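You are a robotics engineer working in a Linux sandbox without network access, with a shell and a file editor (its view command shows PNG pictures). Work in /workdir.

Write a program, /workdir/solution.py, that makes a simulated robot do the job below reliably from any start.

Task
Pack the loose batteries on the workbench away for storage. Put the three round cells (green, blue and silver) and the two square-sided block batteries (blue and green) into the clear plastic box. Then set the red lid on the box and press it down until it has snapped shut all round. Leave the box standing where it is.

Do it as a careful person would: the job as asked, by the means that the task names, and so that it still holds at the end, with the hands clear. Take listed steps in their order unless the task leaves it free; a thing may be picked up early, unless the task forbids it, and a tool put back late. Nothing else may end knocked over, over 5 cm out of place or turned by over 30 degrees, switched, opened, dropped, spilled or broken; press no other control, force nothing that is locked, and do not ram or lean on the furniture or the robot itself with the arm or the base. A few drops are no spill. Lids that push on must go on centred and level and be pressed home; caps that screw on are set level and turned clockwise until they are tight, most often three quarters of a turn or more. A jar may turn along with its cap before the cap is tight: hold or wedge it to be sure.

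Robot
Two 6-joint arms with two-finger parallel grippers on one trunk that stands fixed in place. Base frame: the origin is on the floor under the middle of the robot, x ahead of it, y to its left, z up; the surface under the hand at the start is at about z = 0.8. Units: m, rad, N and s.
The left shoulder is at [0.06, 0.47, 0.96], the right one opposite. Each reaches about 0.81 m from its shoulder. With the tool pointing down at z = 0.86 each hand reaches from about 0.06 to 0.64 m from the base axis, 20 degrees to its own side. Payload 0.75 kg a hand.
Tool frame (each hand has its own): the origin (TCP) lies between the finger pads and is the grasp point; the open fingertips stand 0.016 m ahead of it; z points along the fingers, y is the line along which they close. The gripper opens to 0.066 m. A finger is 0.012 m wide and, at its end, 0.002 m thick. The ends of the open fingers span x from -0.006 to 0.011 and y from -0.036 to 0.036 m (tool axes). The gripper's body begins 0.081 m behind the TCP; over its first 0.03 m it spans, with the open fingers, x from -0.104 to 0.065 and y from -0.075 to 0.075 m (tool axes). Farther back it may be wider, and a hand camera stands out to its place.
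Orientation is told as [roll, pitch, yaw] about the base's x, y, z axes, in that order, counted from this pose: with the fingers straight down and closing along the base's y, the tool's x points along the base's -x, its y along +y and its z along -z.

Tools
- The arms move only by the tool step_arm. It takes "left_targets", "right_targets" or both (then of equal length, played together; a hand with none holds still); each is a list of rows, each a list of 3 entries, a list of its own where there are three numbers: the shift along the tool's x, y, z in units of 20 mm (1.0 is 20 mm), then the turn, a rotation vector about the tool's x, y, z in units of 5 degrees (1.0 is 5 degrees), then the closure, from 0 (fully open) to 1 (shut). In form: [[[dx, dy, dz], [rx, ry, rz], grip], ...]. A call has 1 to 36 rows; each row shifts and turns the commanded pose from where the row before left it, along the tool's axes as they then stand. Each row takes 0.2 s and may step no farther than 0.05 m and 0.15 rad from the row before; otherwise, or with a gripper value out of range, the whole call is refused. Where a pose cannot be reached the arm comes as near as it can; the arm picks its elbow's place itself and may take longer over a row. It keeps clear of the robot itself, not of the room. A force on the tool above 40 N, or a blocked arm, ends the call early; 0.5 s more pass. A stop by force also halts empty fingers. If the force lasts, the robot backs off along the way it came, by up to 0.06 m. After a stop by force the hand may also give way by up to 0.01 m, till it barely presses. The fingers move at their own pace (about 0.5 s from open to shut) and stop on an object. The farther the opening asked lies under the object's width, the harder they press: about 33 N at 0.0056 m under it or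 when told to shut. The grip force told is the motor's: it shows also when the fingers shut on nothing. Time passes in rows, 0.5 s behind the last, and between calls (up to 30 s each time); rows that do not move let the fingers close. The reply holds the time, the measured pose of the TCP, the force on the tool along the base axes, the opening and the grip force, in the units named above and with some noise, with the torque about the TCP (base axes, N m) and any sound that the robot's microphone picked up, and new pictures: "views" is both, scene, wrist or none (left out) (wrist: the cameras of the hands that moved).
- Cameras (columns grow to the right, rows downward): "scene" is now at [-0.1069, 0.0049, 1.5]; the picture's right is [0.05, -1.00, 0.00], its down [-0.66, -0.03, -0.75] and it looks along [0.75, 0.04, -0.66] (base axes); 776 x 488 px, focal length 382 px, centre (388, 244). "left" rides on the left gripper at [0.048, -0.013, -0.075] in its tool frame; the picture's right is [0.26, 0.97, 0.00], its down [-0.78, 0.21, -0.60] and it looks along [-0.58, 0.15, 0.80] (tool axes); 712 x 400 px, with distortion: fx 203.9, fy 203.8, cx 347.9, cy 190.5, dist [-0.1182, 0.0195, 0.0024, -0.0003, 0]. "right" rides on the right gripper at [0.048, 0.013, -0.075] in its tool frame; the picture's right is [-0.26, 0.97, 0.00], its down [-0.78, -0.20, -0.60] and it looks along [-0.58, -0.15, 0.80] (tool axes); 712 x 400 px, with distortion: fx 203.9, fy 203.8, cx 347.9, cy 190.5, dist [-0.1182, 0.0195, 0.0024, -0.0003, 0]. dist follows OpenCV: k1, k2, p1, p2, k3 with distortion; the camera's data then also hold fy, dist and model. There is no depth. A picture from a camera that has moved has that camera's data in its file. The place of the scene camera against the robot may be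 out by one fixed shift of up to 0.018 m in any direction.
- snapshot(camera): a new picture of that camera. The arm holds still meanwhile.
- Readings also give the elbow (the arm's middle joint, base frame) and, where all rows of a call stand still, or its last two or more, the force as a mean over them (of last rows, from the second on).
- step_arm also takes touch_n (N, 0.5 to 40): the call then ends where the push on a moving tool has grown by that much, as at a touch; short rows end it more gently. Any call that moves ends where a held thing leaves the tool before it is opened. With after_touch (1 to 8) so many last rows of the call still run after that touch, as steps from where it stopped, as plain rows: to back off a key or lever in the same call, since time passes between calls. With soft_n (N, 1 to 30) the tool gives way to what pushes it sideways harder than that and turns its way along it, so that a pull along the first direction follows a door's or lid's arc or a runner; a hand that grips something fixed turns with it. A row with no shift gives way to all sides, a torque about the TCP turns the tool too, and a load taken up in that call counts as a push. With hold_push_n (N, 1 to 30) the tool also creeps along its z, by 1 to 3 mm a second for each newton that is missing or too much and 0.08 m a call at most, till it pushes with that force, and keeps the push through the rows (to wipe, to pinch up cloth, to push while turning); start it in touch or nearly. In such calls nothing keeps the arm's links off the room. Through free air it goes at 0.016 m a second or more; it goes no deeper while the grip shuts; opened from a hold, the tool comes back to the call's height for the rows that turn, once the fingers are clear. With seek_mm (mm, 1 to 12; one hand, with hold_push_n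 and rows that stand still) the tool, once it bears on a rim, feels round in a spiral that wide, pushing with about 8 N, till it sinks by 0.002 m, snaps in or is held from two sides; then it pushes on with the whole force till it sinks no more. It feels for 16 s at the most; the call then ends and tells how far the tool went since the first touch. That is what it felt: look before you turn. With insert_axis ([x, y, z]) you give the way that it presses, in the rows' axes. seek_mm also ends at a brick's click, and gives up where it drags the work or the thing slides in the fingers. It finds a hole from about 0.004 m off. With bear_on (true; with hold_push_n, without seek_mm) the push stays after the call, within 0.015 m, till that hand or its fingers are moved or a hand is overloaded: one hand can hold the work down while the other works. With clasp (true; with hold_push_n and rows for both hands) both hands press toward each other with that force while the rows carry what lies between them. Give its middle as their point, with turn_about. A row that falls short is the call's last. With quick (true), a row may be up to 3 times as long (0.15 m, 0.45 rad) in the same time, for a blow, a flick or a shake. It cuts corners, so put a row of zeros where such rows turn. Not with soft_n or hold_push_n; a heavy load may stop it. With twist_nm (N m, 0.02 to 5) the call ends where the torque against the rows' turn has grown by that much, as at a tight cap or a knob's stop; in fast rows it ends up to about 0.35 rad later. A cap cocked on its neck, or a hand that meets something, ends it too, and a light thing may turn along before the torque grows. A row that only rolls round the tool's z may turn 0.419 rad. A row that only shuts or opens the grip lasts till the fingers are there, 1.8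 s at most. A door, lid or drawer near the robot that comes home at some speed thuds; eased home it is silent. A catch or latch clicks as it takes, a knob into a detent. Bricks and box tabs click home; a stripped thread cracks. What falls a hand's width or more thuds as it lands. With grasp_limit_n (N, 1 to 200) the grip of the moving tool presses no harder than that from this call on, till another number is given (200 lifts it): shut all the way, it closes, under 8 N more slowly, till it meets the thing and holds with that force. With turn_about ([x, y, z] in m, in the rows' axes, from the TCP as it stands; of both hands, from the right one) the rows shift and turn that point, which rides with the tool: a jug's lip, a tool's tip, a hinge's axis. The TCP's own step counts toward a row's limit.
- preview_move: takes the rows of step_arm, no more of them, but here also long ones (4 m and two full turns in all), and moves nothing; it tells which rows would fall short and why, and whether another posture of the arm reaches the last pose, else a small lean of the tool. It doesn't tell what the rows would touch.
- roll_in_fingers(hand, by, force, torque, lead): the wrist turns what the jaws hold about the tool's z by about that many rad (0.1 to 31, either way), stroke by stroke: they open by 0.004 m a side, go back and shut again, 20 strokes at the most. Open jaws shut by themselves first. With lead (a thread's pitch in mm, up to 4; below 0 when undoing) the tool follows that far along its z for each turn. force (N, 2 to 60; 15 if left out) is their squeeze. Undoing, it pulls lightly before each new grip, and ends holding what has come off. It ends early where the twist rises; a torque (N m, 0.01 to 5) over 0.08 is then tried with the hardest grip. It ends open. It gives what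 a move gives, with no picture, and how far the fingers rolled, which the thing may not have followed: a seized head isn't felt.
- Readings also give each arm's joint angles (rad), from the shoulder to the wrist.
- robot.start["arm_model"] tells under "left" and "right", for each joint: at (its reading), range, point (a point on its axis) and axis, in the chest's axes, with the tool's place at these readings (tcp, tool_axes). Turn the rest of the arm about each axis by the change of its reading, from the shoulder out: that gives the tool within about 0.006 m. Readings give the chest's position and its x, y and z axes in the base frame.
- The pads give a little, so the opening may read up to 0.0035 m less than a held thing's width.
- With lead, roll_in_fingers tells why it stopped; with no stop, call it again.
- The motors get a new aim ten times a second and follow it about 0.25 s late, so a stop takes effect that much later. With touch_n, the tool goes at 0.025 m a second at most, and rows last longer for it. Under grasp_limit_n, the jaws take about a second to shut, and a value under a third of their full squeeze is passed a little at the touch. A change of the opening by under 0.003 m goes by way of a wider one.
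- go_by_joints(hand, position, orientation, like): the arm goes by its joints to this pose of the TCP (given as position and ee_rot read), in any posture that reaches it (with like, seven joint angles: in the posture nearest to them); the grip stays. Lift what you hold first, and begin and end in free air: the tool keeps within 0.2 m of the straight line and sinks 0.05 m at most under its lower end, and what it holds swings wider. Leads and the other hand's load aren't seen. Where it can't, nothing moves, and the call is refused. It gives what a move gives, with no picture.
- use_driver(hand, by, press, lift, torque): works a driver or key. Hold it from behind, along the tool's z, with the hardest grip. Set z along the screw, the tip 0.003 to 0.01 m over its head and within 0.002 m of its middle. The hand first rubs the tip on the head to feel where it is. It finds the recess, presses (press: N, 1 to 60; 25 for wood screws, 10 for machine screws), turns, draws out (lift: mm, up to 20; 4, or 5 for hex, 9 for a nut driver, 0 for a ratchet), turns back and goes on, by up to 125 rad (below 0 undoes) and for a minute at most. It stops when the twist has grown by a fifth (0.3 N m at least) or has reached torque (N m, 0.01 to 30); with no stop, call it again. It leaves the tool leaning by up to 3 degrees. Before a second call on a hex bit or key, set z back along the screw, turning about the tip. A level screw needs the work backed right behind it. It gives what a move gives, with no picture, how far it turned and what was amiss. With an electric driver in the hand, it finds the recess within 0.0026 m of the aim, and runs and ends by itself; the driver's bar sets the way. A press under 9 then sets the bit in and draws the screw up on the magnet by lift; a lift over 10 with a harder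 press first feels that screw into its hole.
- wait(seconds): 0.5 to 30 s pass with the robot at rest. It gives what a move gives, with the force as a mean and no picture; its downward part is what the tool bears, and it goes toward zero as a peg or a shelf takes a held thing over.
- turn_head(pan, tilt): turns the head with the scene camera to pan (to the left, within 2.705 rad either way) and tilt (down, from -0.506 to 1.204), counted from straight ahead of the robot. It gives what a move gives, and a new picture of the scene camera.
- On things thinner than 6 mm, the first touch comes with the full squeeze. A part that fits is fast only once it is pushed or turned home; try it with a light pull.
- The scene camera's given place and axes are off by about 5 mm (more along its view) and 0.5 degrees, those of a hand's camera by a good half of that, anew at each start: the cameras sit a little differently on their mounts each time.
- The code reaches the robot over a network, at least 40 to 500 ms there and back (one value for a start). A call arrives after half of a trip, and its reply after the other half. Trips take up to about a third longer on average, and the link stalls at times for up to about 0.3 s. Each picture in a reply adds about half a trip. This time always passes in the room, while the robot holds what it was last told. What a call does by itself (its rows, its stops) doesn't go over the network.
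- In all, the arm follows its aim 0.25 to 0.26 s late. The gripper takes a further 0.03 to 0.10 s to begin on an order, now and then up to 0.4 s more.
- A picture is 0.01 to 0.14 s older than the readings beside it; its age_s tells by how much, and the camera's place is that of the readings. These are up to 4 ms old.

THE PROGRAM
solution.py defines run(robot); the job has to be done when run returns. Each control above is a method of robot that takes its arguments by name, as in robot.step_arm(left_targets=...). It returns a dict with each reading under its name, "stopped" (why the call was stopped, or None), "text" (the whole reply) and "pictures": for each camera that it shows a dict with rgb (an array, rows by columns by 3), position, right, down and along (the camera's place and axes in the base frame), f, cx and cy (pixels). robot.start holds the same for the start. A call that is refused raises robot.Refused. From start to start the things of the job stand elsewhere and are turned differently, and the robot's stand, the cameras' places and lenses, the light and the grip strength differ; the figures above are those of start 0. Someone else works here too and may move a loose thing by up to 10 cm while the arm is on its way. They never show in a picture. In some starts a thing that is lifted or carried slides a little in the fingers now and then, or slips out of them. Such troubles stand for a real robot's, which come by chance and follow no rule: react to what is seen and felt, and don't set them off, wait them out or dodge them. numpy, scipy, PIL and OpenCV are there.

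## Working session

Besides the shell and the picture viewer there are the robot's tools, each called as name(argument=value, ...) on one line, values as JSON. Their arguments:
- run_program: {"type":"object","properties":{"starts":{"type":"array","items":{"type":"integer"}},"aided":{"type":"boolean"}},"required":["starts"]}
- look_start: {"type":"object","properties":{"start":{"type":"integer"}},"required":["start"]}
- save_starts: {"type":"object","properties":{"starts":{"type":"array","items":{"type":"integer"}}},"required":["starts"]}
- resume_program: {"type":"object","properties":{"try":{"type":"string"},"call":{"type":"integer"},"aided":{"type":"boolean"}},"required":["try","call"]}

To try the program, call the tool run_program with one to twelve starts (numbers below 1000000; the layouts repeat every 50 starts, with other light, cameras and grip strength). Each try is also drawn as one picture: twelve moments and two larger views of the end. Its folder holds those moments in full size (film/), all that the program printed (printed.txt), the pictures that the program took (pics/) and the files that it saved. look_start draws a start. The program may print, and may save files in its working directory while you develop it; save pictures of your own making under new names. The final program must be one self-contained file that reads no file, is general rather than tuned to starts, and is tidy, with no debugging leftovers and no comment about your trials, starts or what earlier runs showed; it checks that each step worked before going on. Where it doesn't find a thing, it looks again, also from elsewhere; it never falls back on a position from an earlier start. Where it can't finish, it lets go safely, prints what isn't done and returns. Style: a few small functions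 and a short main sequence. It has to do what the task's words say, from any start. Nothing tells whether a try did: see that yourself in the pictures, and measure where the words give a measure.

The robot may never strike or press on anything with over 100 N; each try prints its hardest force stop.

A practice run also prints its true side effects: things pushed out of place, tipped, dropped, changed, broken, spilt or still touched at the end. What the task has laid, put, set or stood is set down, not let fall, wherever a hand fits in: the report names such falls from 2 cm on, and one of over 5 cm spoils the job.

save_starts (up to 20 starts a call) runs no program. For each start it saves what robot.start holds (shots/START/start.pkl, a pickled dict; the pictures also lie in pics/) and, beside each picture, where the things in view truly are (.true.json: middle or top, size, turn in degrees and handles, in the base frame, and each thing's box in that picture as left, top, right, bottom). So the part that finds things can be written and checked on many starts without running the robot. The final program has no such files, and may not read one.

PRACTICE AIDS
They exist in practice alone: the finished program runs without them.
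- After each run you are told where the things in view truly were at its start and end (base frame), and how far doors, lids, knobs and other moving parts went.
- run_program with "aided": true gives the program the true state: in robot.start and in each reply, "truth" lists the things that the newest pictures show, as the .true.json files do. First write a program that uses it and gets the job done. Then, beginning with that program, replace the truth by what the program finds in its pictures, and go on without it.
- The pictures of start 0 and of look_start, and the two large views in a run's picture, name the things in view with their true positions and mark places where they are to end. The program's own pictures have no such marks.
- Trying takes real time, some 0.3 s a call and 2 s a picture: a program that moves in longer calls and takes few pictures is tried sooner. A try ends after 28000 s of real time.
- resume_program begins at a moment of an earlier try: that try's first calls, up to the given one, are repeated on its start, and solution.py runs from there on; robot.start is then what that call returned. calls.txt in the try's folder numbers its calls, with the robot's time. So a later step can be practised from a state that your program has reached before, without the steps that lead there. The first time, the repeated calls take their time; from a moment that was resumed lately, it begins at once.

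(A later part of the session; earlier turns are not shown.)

```bash
cd /workdir && ls && cat build.sh && cat src/1_base.py src/2_arm.py
```

```text
__pycache__
build.sh
bx.py
bx2.py
bx3.py
cam.py
carve.py
crop.py
dev.py
ed.py
edge.py
f1.py
f2.py
g1.py
g2.py
g3.py
gt.pkl
h1.py
kin.py
m1.py
m2.py
mont.py
mot.py
mounts.pkl
off.py
ov.py
pics
pl.py
plot.py
rec.py
runs
shapes.py
shots
sol.py
solution.py
src
start0
t1.py
t2.py
t3.py
t4.py
t5.py
t6.py
tab.py
v
x_place.py
x_press.py
x_tol.py
#!/bin/bash
cd /workdir; cat src/[0-9]_*.py > sol.py; python3 -c "import sol"
"""Pack five loose batteries into the clear box and snap its red lid on.

Things are found by fitting their known outlines to the edges in pictures. The same fit first
calibrates the arms, whose readings are several degrees off. Poses are 4x4 matrices in the base
frame; most helpers also take stacks of them.
"""
import itertools

import cv2
import numpy as np
from numpy.linalg import inv, norm
from scipy.ndimage import gaussian_filter1d
from scipy.spatial.transform import Rotation

MM, DEG = 0.001, np.pi / 180
X, Y, Z = np.eye(3)
TABLE = 0.8


class Trouble(Exception):
    """A step did not work."""


# ---------------------------------------------------------------- geometry

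def pose(at=(0, 0, 0), turn=(0, 0, 0)):
    """Pose from a position and a rotation vector."""
    at, turn = np.broadcast_arrays(np.asarray(at, float), np.asarray(turn, float))
    T = np.zeros(at.shape[:-1] + (4, 4))
    T[..., :3, :3] = Rotation.from_rotvec(turn.reshape(-1, 3).copy()).as_matrix().reshape(at.shape + (3,))
    T[..., :3, 3] = at
    T[..., 3, 3] = 1
    return T


def spin(axis, angle):
    return pose(turn=np.multiply.outer(angle, axis))


def carried(T, points):
    return points @ np.swapaxes(T[..., :3, :3], -1, -2) + T[..., None, :3, 3]


def nudged(T, change):
    """T shifted by change[:3] and turned about its own origin by change[3:], in base axes."""
    return pose(T[:3, 3] + change[..., :3], change[..., 3:]) @ pose(-T[:3, 3]) @ T


def gap(A, B):
    """The change that nudges A into B."""
    turn = Rotation.from_matrix(B[..., :3, :3] @ A[:3, :3].T).as_rotvec()
    return np.concatenate([B[..., :3, 3] - A[:3, 3], turn], -1)


def unit(v):
    return v / (norm(v, axis=-1, keepdims=True) + 1e-15)


def grid(*axes):
    return np.array(list(itertools.product(*axes)), float)


def ring(a, b, r, z, n=7):
    """Corners of a rounded rectangle with half sizes a, b, anticlockwise."""
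    quarter = np.repeat(np.arange(4), n)
    angle = (quarter + np.tile(np.linspace(0, 1, n), 4)) * np.pi / 2
    side = np.array([[1, 1], [-1, 1], [-1, -1], [1, -1]])[quarter]
    return np.c_[side * [a - r, b - r] + r * np.c_[np.cos(angle), np.sin(angle)], np.full(4 * n, z)]


def along(corners, step, gauge=None):
    """Points and directions along a polyline, evenly spaced on it or on its image `gauge`."""
    lengths = norm(np.diff(corners if gauge is None else gauge, axis=0), axis=1)
    ends = np.cumsum(lengths)
    count = max(1, round(ends[-1] / step))
    marks = (np.arange(count) + 0.5) * ends[-1] / count
    k = np.searchsorted(ends, marks)
    sides = np.diff(corners, axis=0)[k]
    return corners[k + 1] - sides * ((ends[k] - marks) / lengths[k])[:, None], unit(sides)


def closed(corners):
    return np.vstack([corners, corners[:1]])


# ---------------------------------------------------------------- the robot's build

ELBOW, FOREARM, WRIST_TO_TCP = np.array([0.05955, 0, 0.3]), 0.3, 0.1997
LIMITS = np.array([[-3, -1.75, 0.1, -3, -1.79, -3], [3, 1.17, 3.05, 3, 2.15, 3]])
OPEN, TIP = 0.066, np.array([3.5, 0, 15]) * MM
DOWN = spin(Y, np.pi)


def forward(q):
    """Pose of the tool from the shoulder."""
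    waist, shoulder, elbow, forearm, wrist, roll = np.moveaxis(q, -1, 0)
    return (spin(Z, waist) @ spin(Y, shoulder) @ pose(ELBOW) @ spin(Y, elbow) @ pose(Z * FOREARM)
            @ spin(Z, forearm) @ spin(Y, wrist) @ spin(Z, roll) @ pose(Z * WRIST_TO_TCP))


def backward(T, bend):
    """Joint angles for a pose from the shoulder, with the wrist bent to the side `bend` (1 or -1)."""
    wrist = T[..., :3, 3] - WRIST_TO_TCP * T[..., :3, 2]
    upper, span = norm(ELBOW), np.clip(norm(wrist, axis=-1), 0.01, norm(ELBOW) + FOREARM - 1e-6)
    waist = np.arctan2(wrist[..., 1], wrist[..., 0])
    slope = np.arctan2(norm(wrist[..., :2], axis=-1), wrist[..., 2])
    excess = (upper ** 2 - FOREARM ** 2) / span
    shoulder = slope - np.arccos((span + excess) / (2 * upper)) - np.arctan2(ELBOW[0], ELBOW[2])
    pitch = slope + np.arccos((span - excess) / (2 * FOREARM))
    M = spin(Y, -pitch) @ spin(Z, -waist) @ T
    return np.stack([waist, shoulder, pitch - shoulder,
                     np.arctan2(bend * M[..., 1, 2], bend * M[..., 0, 2]),
                     bend * np.arccos(np.clip(M[..., 2, 2], -1, 1)),
                     np.arctan2(bend * M[..., 2, 1], -bend * M[..., 2, 0])], -1)


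def aim(heading, lean, roll=0):
    """Tool turned so that its fingers lean from straight down toward a heading."""
    return spin(Z, heading) @ spin(Y, -lean) @ DOWN @ spin(Z, roll)


def finger_points(width, side):
    """Points on one finger, in the tool frame."""
    u, v, z = grid((0, 0.5, 1), (0, 1), np.linspace(-73, 15, 17)).T
    back, front = np.interp(z, (-50, 15), (-26, -1.5)), np.interp(z, (-46, -40, 15), (27, 20, 8.5))
    inner, outer = np.interp(z, (-50, 15), (4, 0)), np.interp(z, (-42, 15), (25, 1.5))
    return np.c_[back + u * (front - back), side * (width / 2 / MM + inner + v * (outer - inner)), z] * MM


HAND_BODY = MM * np.vstack([grid((-20, 0, 20), np.linspace(-75, 75, 11), (-73, -88, -102)),
                            grid(np.linspace(-113, -35, 6), (-21, 0, 21), (-97, -118, -138)),
                            grid((40, 60), (-24, -8, 8, 24), (-72, -90)),
                            grid((-30, 0, 30), (-30, 0, 30), np.linspace(-120, -240, 7))])


def hand_points(width):
    return np.vstack([finger_points(width, -1), finger_points(width, 1), HAND_BODY])


def reachable(q):
    """Whether postures lie within the joints' ranges and away from a stretched elbow or straight wrist."""
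    return ((q > LIMITS[0]) & (q < LIMITS[1])).all(-1) & (q[..., 2] > 0.8) & (abs(q[..., 4]) > 0.2)


def smooth(path):
    return reachable(path).all() and abs(np.diff(path, axis=0)).max(initial=0) < 0.6


class Arm:
    """One arm. `error` holds its calibration: a shift of its base and six joint offsets."""

    spread = np.r_[np.array([6, 4, 3]) * MM, np.array([1.2, 0.5, 0.5, 3, 3, 3]) * DEG]

    def __init__(self, rig, name):
        self.rig, self.name, self.side = rig, name, 1 if name == "left" else -1
        self.shoulder = np.array([0.06, 0.47 * self.side, 0.96])
        self.mount = (pose([0.04811, -0.01278, -0.07411], [-0.5439, -0.4180, 1.2636]) if name == "left" else
                      pose([0.04823, 0.01272, -0.07476], [-0.4486, -0.5818, 1.7588]))
        self.error = np.zeros(9)
        self.learnt = np.zeros((2, 6))
        self.opening = OPEN
        self.held = self.hold = None

    def read(self, reply, reset):
        """Take the readings; the pose is told more finely than the joint angles, so it refines them."""
        turn = Rotation.from_euler("xyz", reply[self.name + "_ee_rot"]).as_rotvec()
        told = pose(reply[self.name + "_position"] - self.shoulder, turn) @ DOWN
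        q = np.delete(reply[self.name + "_joint angles"], 2)
        q[[0, 3, 5]] *= -self.side
        weight = np.array([1, 1, 1, 0.2, 0.2, 0.2])
        J = gap(forward(q), forward(q + 1e-5 * np.eye(6))) * weight / 1e-5
        self.q = q + np.linalg.solve(J @ J.T + 1e-3 * np.eye(6), J @ (weight * gap(forward(q), told)))
        self.width = reply[self.name + "_width"]
        if reset:
            self.command, self.command_q = told, self.q
        if self.held:
            self.held.pose = self.tool() @ self.hold

    def tool(self, q=None, error=None):
        """The true pose of the tool."""
        q, error = self.q if q is None else q, self.error if error is None else error
        return pose(self.shoulder + error[..., :3]) @ forward(q + error[..., 3:])

    def joints(self, T, bend=1):
        return backward(pose(-self.shoulder - self.error[:3]) @ T, bend) - self.error[3:]

    def slack(self, q):
        """Lowest and highest lead of the joints over their command that friction and weight allow."""
        reach = 0.3 * (np.sin(q[1] + 0.2) + np.sin(q[1] + q[2]))
        return 1e-3 * np.array([[-3, -5, -5, -2.5, -3.5, -2.5], [3, 10 + 52 * reach, 7, 2.5, 3.5, 2.5]]) + self.learnt

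    def rows_to(self, q):
        """Rows for step_arm that take the command to a posture."""
        for count in itertools.count(1):
            poses = [self.command, *forward(np.linspace(self.command_q, q, count + 1)[1:])]
            steps = np.array([gap(np.eye(4), inv(A) @ B) for A, B in zip(poses, poses[1:])])
            if norm(steps[:, :3], axis=1).max() < 0.04 and norm(steps[:, 3:], axis=1).max() < 0.14:
                self.command, self.command_q = poses[-1], q
                grip = float(1 - self.opening / OPEN)
                return [[(s[:3] / 0.02).tolist(), (s[3:] / (5 * DEG)).tolist(), grip] for s in steps]

    def follow(self, path, free=True, pause=1, **options):
        """Move through postures, leading each joint by its slack. In free air the slack is learnt."""
        rows = []
        for before, q in zip([self.q, *path], path):
            way = np.clip((q - before) * len(path) / [0.002, 0.0015, 0.003, 0.005, 0.005, 0.008], -1, 1)
            low, high = self.slack(q)
            rest = q - (low + high) / 2
            rows += self.rows_to(rest + way * abs(way) * (high - low) / 2)
        rows += self.rows_to(self.command_q) * pause + self.rows_to(rest)
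        for i in range(0, len(rows), 36):
            self.rig.take(self.rig.robot.step_arm(**{self.name + "_targets": rows[i:i + 36]}, **options))
        if free:
            if abs(self.q - q).max() > 0.15:
                raise Trouble(f"the {self.name} arm did not arrive")
            lesson = np.array([way > 0.95, way < -0.95]) * 0.4 * np.clip(self.q - q, -0.01, 0.01)
            self.learnt = np.clip(self.learnt + lesson, -0.012, 0.012)

    def grip(self, opening, force=200, pause=3):
        self.opening = opening
        self.follow([self.q], free=False, pause=pause, grasp_limit_n=force)

    def seize(self, thing, width):
        """Shut the fingers on a thing, gently at first."""
        self.grip(0, force=8, pause=7)
        self.grip(0)
        if not width - 0.006 < self.width < width + 0.004:
            raise Trouble(f"the fingers missed the {thing.name}")
        self.held, self.hold = thing, inv(self.tool()) @ thing.pose

    def release(self, opening):
        self.held = None
        self.grip(opening, pause=5)

    def line(self, A, B, bend=1, step=0.01):
        """Postures along the straight way between two poses."""
        change = gap(A, B)
        count = 1 + int(max(norm(change[:3]), 0.2 * norm(change[3:])) / step)
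        return self.joints(nudged(A, np.outer(np.arange(1, count + 1) / count, change)), bend)

    def move(self, T, step=0.01, free=True):
        path = self.line(self.tool(), T, np.sign(self.q[4]), step)
        if abs(np.diff([self.q, *path], axis=0)).max() > 1:
            raise Trouble(f"the {self.name} arm cannot go straight there")
        self.follow(path, free)

    def settle(self, T, tolerance=1.5 * MM, step=0.01, free=True):
        """Move to a pose and correct a few times until it is met."""
        for _ in range(5 if free else 2):
            self.move(T, step, free)
            if norm(gap(self.tool(), T) * [1, 1, 1, 0.06, 0.06, 0.06]) < tolerance:
                return

    def clearance(self, tools, width=None, without=None):
        points = hand_points(width or max(self.width, self.opening))
        if self.held:
            points = np.vstack([points, carried(self.hold, self.held.corners)])
        return self.rig.clearance(carried(tools, points), self, without or self.held)

    def blinds(self, eye):
        """Convex bodies of this arm that may block a camera's sight."""
        fingers = [finger_points(self.width, side) for side in (1, -1)]
        bodies = [f[(f[:, 2] > low) & (f[:, 2] < high)] for f in fingers for low, high in ((-0.041, 0.02), (-0.063, -0.039))]
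        if eye is not self:
            elbow = pose(self.shoulder) @ spin(Z, self.q[0]) @ spin(Y, self.q[1]) @ pose(ELBOW) @ spin(Y, self.q[2])
            bodies += [*fingers, HAND_BODY, carried(inv(self.tool()) @ elbow, grid((-0.04, 0.04), (-0.04, 0.04), (-0.04, 0.34)))]
        return [carried(self.tool(), body) for body in bodies]

    def route(self, goal):
        """A free path to a posture, raised as far as need be, or None."""
        count = 2 + int(max(abs(goal - self.q) * [5, 5, 4, 2, 2, 1]) / 0.25)
        share = np.r_[0, 0, np.linspace(0, 1, count), 1, 1, 1]
        arch = np.r_[1 / 3, 2 / 3, np.ones(count), 2 / 3, 1 / 3, 0]
        for lift in (0, 0.015, 0.03, 0.06, 0.1, 0.15, 0.2):
            path = self.q + np.outer(share, goal - self.q)
            path[:, :3] = self.joints(pose(np.outer(arch * lift, Z)) @ self.tool(path))[:, :3]
            if self.clearance(self.tool(path[2:-3])).min() > 0.015:
                return path if lift else path[3:-3]
        return None

    def travel(self, goal):
        """Go to a posture through free air."""
        if goal[4] * self.q[4] < 0:
            self.flip_wrist()
        path = self.route(goal)
        if path is None:
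            raise Trouble(f"the {self.name} arm has no free way")
        self.follow(path)

    def flip_wrist(self):
        """Bend the wrist to its other side, high above the rest place; rows cannot do that."""
        q = np.array([0, -0.5, 2.1, 0, 0.5 * np.sign(self.q[4]), 0])
        self.travel(q)
        q[4] *= -1
        T = forward(q)
        turn = Rotation.from_matrix((T @ DOWN)[:3, :3]).as_euler("xyz")
        reply = self.rig.robot.go_by_joints(hand=self.name, position=(T[:3, 3] + self.shoulder).tolist(),
                                            orientation=turn.tolist(), like=np.insert(q, 2, 0).tolist())
        self.command, self.command_q = T, q
        self.rig.take(reply)

    def park(self):
        """Go to the rest place beside the work, out of the head camera's sight of it."""
        goal = np.array([0.2 * self.side, -0.5, 2.1, 0, 1.2 * np.sign(self.q[4]), 0])
        if abs(self.q - goal).max() > 0.1:
            self.travel(goal)
```

```bash
cd /workdir && cat src/3_things.py src/4_sight.py
```

```text
# ---------------------------------------------------------------- things

def outside(a, b):
    """Signed distance to the overlap of two bodies that cross at right angles."""
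    return np.hypot(np.maximum(a, 0), np.maximum(b, 0)) + np.minimum(np.maximum(a, b), 0)


def turned(height, stance, step, full=180):
    """A stance at a height over the bench, turned about the vertical in steps of degrees."""
    return pose(Z * (TABLE + height)) @ spin(Z, np.arange(0, full, step) * DEG) @ stance


def silhouette(corners, eye, step=0.008):
    """Points and directions on the outline of a convex body, clockwise as seen from the eye."""
    rays = unit(corners - eye)
    ahead = unit(rays.mean(0))
    right = unit(np.cross(ahead, [0.3, 0.5, 0.1]))
    flat = np.c_[rays @ right, rays @ np.cross(ahead, right)] / (rays @ ahead)[:, None]
    order = cv2.convexHull(np.float32(flat * 1000), returnPoints=False)[:, 0]
    return along(closed(corners[order]), step, closed(rays[order]))


class Thing:
    """A rounded prism about its middle: half sizes a, b, corner radius r and half height h."""

    def __init__(self, colour):
        self.colour, self.name = colour, f"{colour} {type(self).__name__.lower()}"
        self.a, self.b, self.r, self.h = np.array(self.size) * MM
        self.corners = np.vstack(self.rings())
        self.pose = None

    def ring(self, z, inset=0):
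        return ring(self.a - inset, self.b - inset, self.r - inset, z)

    def rings(self):
        return self.ring(-self.h), self.ring(self.h)

    def parts(self):
        """The colours that it shows, each with the corners of that part."""
        return {self.colour: self.corners}

    def outline(self, eye):
        """Points and directions on its edges; the darker side lies to their right."""
        return silhouette(self.corners, eye)

    def beside(self, local):
        return outside(abs(local[..., 0]) - self.a + self.r, abs(local[..., 1]) - self.b + self.r) - self.r

    def distance(self, points):
        local = carried(inv(self.pose), points)
        return outside(self.beside(local), abs(local[..., 2]) - self.h)


class Cell(Thing):
    size, level = (6.8, 6.8, 6.79, 24.7), TABLE + 0.007

    def parts(self):
        band = self.ring(self.h - 0.01)
        return {self.colour: np.vstack([self.ring(-self.h), band]), "black": np.vstack([band, self.ring(self.h)])}

    def stances(self):
        return turned(self.r, spin(Y, np.pi / 2), 7.5, 360)


class Block(Thing):
    size, level = (12.75, 8.3, 2.2, 21.85), TABLE + 0.02

    def stances(self):
        return np.vstack([turned(self.h, np.eye(4), 12), turned(self.b, spin(X, np.pi / 2), 12),
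                          turned(self.a, spin(Y, np.pi / 2), 12)])


class Dish(Thing):
    size = 75, 75, 74.99, 21


class Lid(Thing):
    size, level = (84.4, 48.4, 29.1, 7.9), TABLE + 0.05

    def rings(self):
        return self.ring(-self.h), self.ring(self.h - 2.4 * MM), self.ring(self.h - 0.7 * MM, 0.5 * MM), self.ring(self.h, 2.2 * MM)

    def stances(self):
        return turned(0.042 + self.h, np.eye(4), 4)


class Box(Thing):
    size, level = (81.5, 45.5, 27, 29.8), TABLE + 0.057

    def rings(self):
        return self.ring(self.h), self.ring(self.h - 5 * MM), ring(0.07, 0.034, 0.0205, 3 * MM - self.h)

    def stances(self):
        return turned(self.h, np.eye(4), 3)

    def distance(self, points):
        """Distance from its wall, which tapers and rounds off into the floor."""
        local = carried(inv(self.pose), points)
        inset = np.interp(local[..., 2] + self.h, (0.003, 0.01, 0.055), (0.018, 0.012, 0.005))
        return outside(abs(self.beside(local) + inset / 2) - inset / 2, local[..., 2] - self.h)

    def holds(self, thing):
        return self.beside((inv(self.pose) @ thing.pose)[:3, 3]) < -0.01

    def outline(self, eye):
        """The three edges of the rim and the edge of the floor; each lies a little differently on the far side."""
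        edges = []
        for inset, r, far, near, sense in ((0, 27, 59.6, 54.4, -1), (1.8, 25, 57.2, 57.4, 1),
                                           (5, 22.3, 54.9, 57.1, -1), (11.5, 20.5, 7, 11.7, 1)):
            points, ways = along(closed(ring(self.a - inset * MM, self.b - inset * MM, r * MM, -self.h)), 5 * MM)
            points[:, 2] += np.where(np.cross(points - eye, ways)[:, 2] > 0, far, near) * MM
            edges.append((points, sense * ways))
        return np.concatenate(edges, axis=1)


class Fingers:
    """The edges of the open fingers, which tell how a hand's camera sits on its mount."""

    colour = "black"

    def __init__(self, width):
        self.width, self.pose = width, np.eye(4)

    def outline(self, eye):
        bulge, radius = np.array([18.57, -50.31]), 8.7
        toward = eye[[0, 2]] / MM - bulge
        angles = np.r_[np.linspace(25, -25, 6) * DEG, np.arctan2(toward[1], toward[0]) + np.arccos(radius / norm(toward))]
        *arc, (x, z) = bulge + radius * np.c_[np.cos(angles), np.sin(angles)]
        lines = ([(8.7, 1.7, 13.6), (17.2, 19.8, -28.5)], [(-24.7, 6.3, -48), (-2.2, 0, 13.1)],
                 [(0.5, -0.2, 15.1), (6.4, -0.2, 15.1)], [(x, 13, z), (x, 22, z)], [(u, 25.2, v) for u, v in arc])
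        return np.concatenate([along((np.array(line[::side]) * MM + Y * self.width / 2) * [1, side, 1], 3 * MM)
                               for side in (1, -1) for line in lines], axis=1)


# ---------------------------------------------------------------- sight

PIXEL = 1.5 * MM
CHANNELS = {"red": 0, "green": 1, "blue": 2}
ON_BENCH = np.array([0.02, 0.02, 1e-5, 1e-5, 1e-5, 0.3])


def ramp(value, zero, one):
    return np.clip((value - zero) / (one - zero), 0, 1)


def blur(image, sigma):
    return cv2.GaussianBlur(image, (0, 0), sigma)


def sample(image, uv):
    return cv2.remap(image, np.float32(uv), None, cv2.INTER_LINEAR)


def hues(rgb):
    """How far each pixel has each of the named colours, from 0 to 1."""
    high, low = rgb.max(-1), rgb.min(-1)
    lead = (rgb - np.maximum(np.roll(rgb, 1, -1), np.roll(rgb, 2, -1))) / (high[..., None] + 0.1)
    grey = ramp((high - low) / (high + 0.3), 0.2, 0.1)
    return {"red": ramp(lead[..., 0], 0.28, 0.45), "green": ramp(lead[..., 1], 0.04, 0.16),
            "blue": ramp(lead[..., 2], 0.05, 0.17), "black": ramp(high, 0.7, 0.45) * grey,
            "pale": ramp(low, 0.4, 0.55) * grey}


def textures(rgb, seen):
    """The hues of a top view, with "silver" for pale print and "clear" for the faint shade of plastic."""
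    maps = {name: hue * seen for name, hue in hues(rgb).items()}
    pale = cv2.erode(maps["pale"], np.ones((3, 3)))
    light = np.log(rgb.mean(-1) + 0.01)
    fine, broad = (light - blur(light * pale, s / PIXEL) / (blur(pale, s / PIXEL) + 1e-4) for s in (2 * MM, 6 * MM))
    maps["silver"] = ramp(blur(abs(fine) * pale, 1), 0.005, 0.035) * maps["pale"]
    maps["clear"] = -0.5 * np.tanh(broad / 0.015) * pale
    return maps


class Head:
    """The head camera. `error` holds how far it sits from where it is told to be."""

    spread = np.r_[np.full(3, 0.01), np.full(3, 0.6 * DEG)]
    name = "scene"

    def __init__(self, picture):
        axes = np.c_[picture["right"], picture["down"], picture["along"]]
        self.told = pose(picture["position"], Rotation.from_matrix(axes).as_rotvec())
        self.error = np.zeros(6)


class View:
    """A picture of the head or of a hand, scaled so that the bench is white."""

    def __init__(self, eye, picture, blinds):
        self.eye, self.q = eye, getattr(eye, "q", None)
        self.focal, self.centre = [picture["f"], picture.get("fy", picture["f"])], [picture["cx"], picture["cy"]]
        self.lens = picture.get("dist", np.zeros(5))
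        self.rgb = np.float32(picture["rgb"])
        self.free = np.pad(np.ones(np.subtract(self.rgb.shape[:2], 8), np.float32), 4)
        if self.q is not None:
            self.free[-45:] = 0
        for body in blinds:
            self.hide(body)
        bench, seen = self.top_view(np.array([0.42, 0, TABLE]), 0.25)
        bench = bench[seen > 0.5] if seen.mean() > 0.05 else self.rgb.reshape(-1, 3)
        self.rgb /= np.median(bench[bench.min(1) >= 0.75 * np.percentile(bench.min(1), 90)], axis=0)

    def camera(self, error=None):
        if self.q is None:
            return nudged(self.eye.told, self.eye.error if error is None else error)
        return self.eye.tool(self.q, error) @ self.eye.mount

    def pixels(self, points, frame=None):
        """Where points show; `frame` is the pose of their frame from the camera, if that is not the base."""
        x, y, z = np.moveaxis(carried(inv(self.camera()) if frame is None else frame, points), -1, 0)
        z = np.maximum(z, np.hypot(x, y) / 2.6 + 1e-9)
        x, y, (k1, k2, p1, p2, k3) = x / z, y / z, self.lens
        r = x * x + y * y
        gain = 1 + r * (k1 + r * (k2 + r * k3)) + 2 * (p1 * y + p2 * x)
        return np.stack([x * gain + p2 * r, y * gain + p1 * r], -1) * self.focal + self.centre

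    def hide(self, corners):
        """Disregard what a convex body covers."""
        if carried(inv(self.camera()), corners)[:, 2].mean() < 0:
            return
        polygon = [np.int32(self.pixels(silhouette(corners, self.camera()[:3, 3], 0.02)[0]).round())]
        cv2.fillPoly(self.free, polygon, 0)
        cv2.polylines(self.free, polygon, True, 0, 7)

    def top_view(self, middle, reach):
        """The picture laid on a level plane round a point (rows along y, columns along x), and its visible part."""
        steps = np.arange(-round(reach / PIXEL), round(reach / PIXEL) + 1) * PIXEL
        uv = self.pixels(middle + np.stack(np.meshgrid(steps, steps, 0), -1)[:, :, 0])
        return sample(self.rgb, uv), sample(self.free, uv)

    def trace(self, thing, frame):
        """Points on a thing's outline, their pixels, and the directions toward the lighter side."""
        points, ways = thing.outline(inv(frame)[:3, 3])
        uv = self.pixels(points, frame)
        normals = unit(self.pixels(points + 1e-5 * ways, frame) - uv)[:, ::-1] * [1, -1]
        seen = isinstance(thing, Fingers) | (sample(self.free, uv[None])[0] > 0.9)
        return points[seen], uv[seen], normals[seen]

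    def edges(self, thing, frame, reach):
        """The traced outline, how far off (in pixels) each point's edge is, and whether that looks like the thing's."""
        points, uv, normals = self.trace(thing, frame)
        if not len(points):
            return points, normals, np.zeros(0), np.zeros(0, bool)
        steps = np.arange(-reach - 3, reach + 3.1, 0.5)
        strips = sample(self.rgb, uv[:, None] + normals[:, None] * steps[:, None])
        hue = hues(strips)
        coloured = thing.colour in CHANNELS
        light = strips.mean(-1)
        if coloured:
            on_pale = hue["pale"][:, -4:].min(1, keepdims=True) > 0.5
            light = np.where(on_pale & (reach <= 3), strips.min(-1), 1.5 * (light - strips[..., CHANNELS[thing.colour]]))
        slope = 2 * gaussian_filter1d(light, 1.4, order=1, mode="nearest")
        i, k = np.arange(len(uv)), 6 + np.argmax((slope * np.exp(-0.5 * (steps / reach) ** 2))[:, 6:-6], axis=1)
        before, peak, after = slope[i, k - 1], slope[i, k], slope[i, k + 1]
        good = (peak >= before) & (peak >= after)
        if thing.colour == "clear":
            good &= (peak > 0.008) & (peak < 0.14) & (hue["pale"][i, k - 6] > 0.5) & (hue["pale"][i, k + 6] > 0.5)
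        elif coloured:
            inner = sum(hue[colour][i, k - 4] for colour in thing.parts())
            good &= (peak > 0.035) & (inner > 0.5) & (hue[thing.colour][i, k + 5] < 0.5)
        else:
            good &= peak > 0.045
        return points, normals, steps[k] + 0.25 * (after - before) / np.maximum(2 * peak - before - after, 1e-3), good

    def support(self, thing):
        """How many points of a thing's outline lie on an edge, and how many are in sight."""
        _, _, offsets, good = self.edges(thing, inv(self.camera()) @ thing.pose, 2)
        return np.array([(good & (abs(offsets) < 1.2)).sum(), len(good)])


def stencil(corners, eye, middle, half):
    """Filter for a top view that answers to a body's shadow from the eye."""
    flat = eye + (corners - eye) * ((middle[2] - eye[2]) / (corners[:, 2] - eye[2]))[:, None] - middle
    mask = np.zeros((2 * half + 1, 2 * half + 1), np.float32)
    cv2.fillConvexPoly(mask, cv2.convexHull(np.int32(16 * (flat[:, :2] / PIXEL + half))), 1, shift=4)
    band = blur(mask, 1) - blur(mask, 4)
    return band / (band.clip(0).sum() + 1e-6)


def likeness(view, thing, poses, middle, span):
    """Scores of the poses when shifted by up to `span` pixels of the top view, and how much is in sight there."""
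    half = int((norm(thing.corners, axis=1).max() + 1.5 * thing.h + 0.012) / PIXEL)
    rgb, seen = view.top_view(middle, (span + half) * PIXEL)
    maps, eye = textures(rgb, seen), view.camera()[:3, 3]
    scores = [[cv2.matchTemplate(maps[colour], stencil(carried(T, corners), eye, middle, half), cv2.TM_CCORR)
               for T in poses] for colour, corners in thing.parts().items()]
    return np.array(scores), blur(seen, 5)[half:-half, half:-half]


def match(views, thing, near, reach):
    """Score and pose of the best likeness of a thing within reach of a point."""
    for span in (round(reach / PIXEL), 6):
        poses = pose([*near[:2], 0]) @ thing.stances()
        scores, seen = map(sum, zip(*(likeness(view, thing, poses, np.r_[near[:2], thing.level], span) for view in views)))
        scores = scores.clip(0).prod(0) ** (1 / len(scores))
        scores *= (norm(np.indices(seen.shape) - span, axis=0) <= span) / np.maximum(seen, 1)
        k, row, column = np.unravel_index(scores.argmax(), scores.shape)
        found = pose(np.array([column - span, row - span, 0]) * PIXEL) @ poses[k]
        near = found[:3, 3]
    return scores.max(), found


def best_step(terms, drift, spread, reach):
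    """Robust least squares step that brings outlines onto their edges, held back by a prior."""
    J, offsets = (np.concatenate(part) for part in zip(*terms))
    step, scale = np.zeros(len(drift)), max(0.5, reach / 4)
    for width in (2 * scale, scale, scale):
        weights = 1 / (width ** 2 + (offsets - J @ step) ** 2)
        step = np.linalg.solve(J.T @ (J * weights[:, None]) + np.diag(spread ** -2), J.T @ (weights * offsets) - drift / spread ** 2)
    return step


def edge_terms(view, thing, frame, variants, reach):
    """How the outline moves across its edges with each small variant of the frame, and how far it has to."""
    points, normals, offsets, good = view.edges(thing, frame, reach)
    moves = view.pixels(points[good], variants) - view.pixels(points[good], frame)
    return (moves * normals[good]).sum(-1).T / 1e-6, offsets[good]


def fit(views, things, eyes=(), spread=ON_BENCH, reaches=(5, 3, 2, 2)):
    """Adjust the poses of things, and the errors of the given eyes, to the edges in the views."""
    spreads = [spread] * len(things) + [eye.spread for eye in eyes]
    ends = np.cumsum([len(s) for s in spreads])
    slots = {unknown: slice(end - len(s), end) for unknown, s, end in zip([*things, *eyes], spreads, ends)}
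    drift = np.concatenate([np.zeros(6 * len(things)), *(eye.error for eye in eyes)])
    for reach in reaches:
        terms = []
        for view in views:
            back = inv(view.camera())
            backs = inv(view.camera(view.eye.error + 1e-6 * np.eye(len(view.eye.error))))
            for thing in things:
                variants = np.vstack([back @ nudged(thing.pose, 1e-6 * np.eye(6)), backs @ thing.pose])
                moves, offsets = edge_terms(view, thing, back @ thing.pose, variants, reach)
                J = np.zeros((len(offsets), len(drift)))
                J[:, slots[thing]] = moves[:, :6]
                if view.eye in eyes:
                    J[:, slots[view.eye]] = moves[:, 6:]
                terms.append((J, offsets))
        step = best_step(terms, drift, np.concatenate(spreads), reach)
        drift += step
        for thing in things:
            thing.pose = nudged(thing.pose, step[slots[thing]])
        for eye in eyes:
            eye.error = drift[slots[eye]].copy()


def fit_mount(arm, views):
    """Find how the hand's camera sits from where it sees the open fingers."""
    fingers, drift = Fingers(arm.width), np.zeros(6)
    for reach in (22, 15, 10, 6, 4, 3, 2, 2):
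        variants = inv(nudged(arm.mount, 1e-6 * np.eye(6)))
        terms = [edge_terms(view, fingers, inv(arm.mount), variants, reach) for view in views]
        step = best_step(terms, drift, np.repeat([1.2 * MM, 0.15 * DEG], 3), reach)
        drift += step
        arm.mount = nudged(arm.mount, step)


def guess_errors(arm, views, things):
    """Search for a rough calibration that lays the coloured things on their colours."""
    random = np.random.default_rng(0)
    errors = random.normal(size=(1500, 9)) * (arm.spread + np.repeat([6 * MM, 0], [2, 7]))
    colours = [hues(view.rgb) for view in views]
    for width in (10, 8, 6, 5, 4, 3):
        scores = np.zeros(len(errors))
        for view, hue in zip(views, colours):
            backs = inv(view.camera(errors))
            for thing in things:
                points, _, normals = (part[::3] for part in view.trace(thing, inv(view.camera()) @ thing.pose))
                if len(points):
                    uv, image = view.pixels(points, backs @ thing.pose), blur(hue[thing.colour], width)
                    scores += (sample(image, uv - width * normals) - sample(image, uv + width * normals)).sum(1) / len(points) ** 0.5
        best = errors[np.argsort(scores)[-60:]]
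        arm.error = best.mean(0)
        errors = random.multivariate_normal(arm.error, 1.3 * np.cov(best.T), 600)
```

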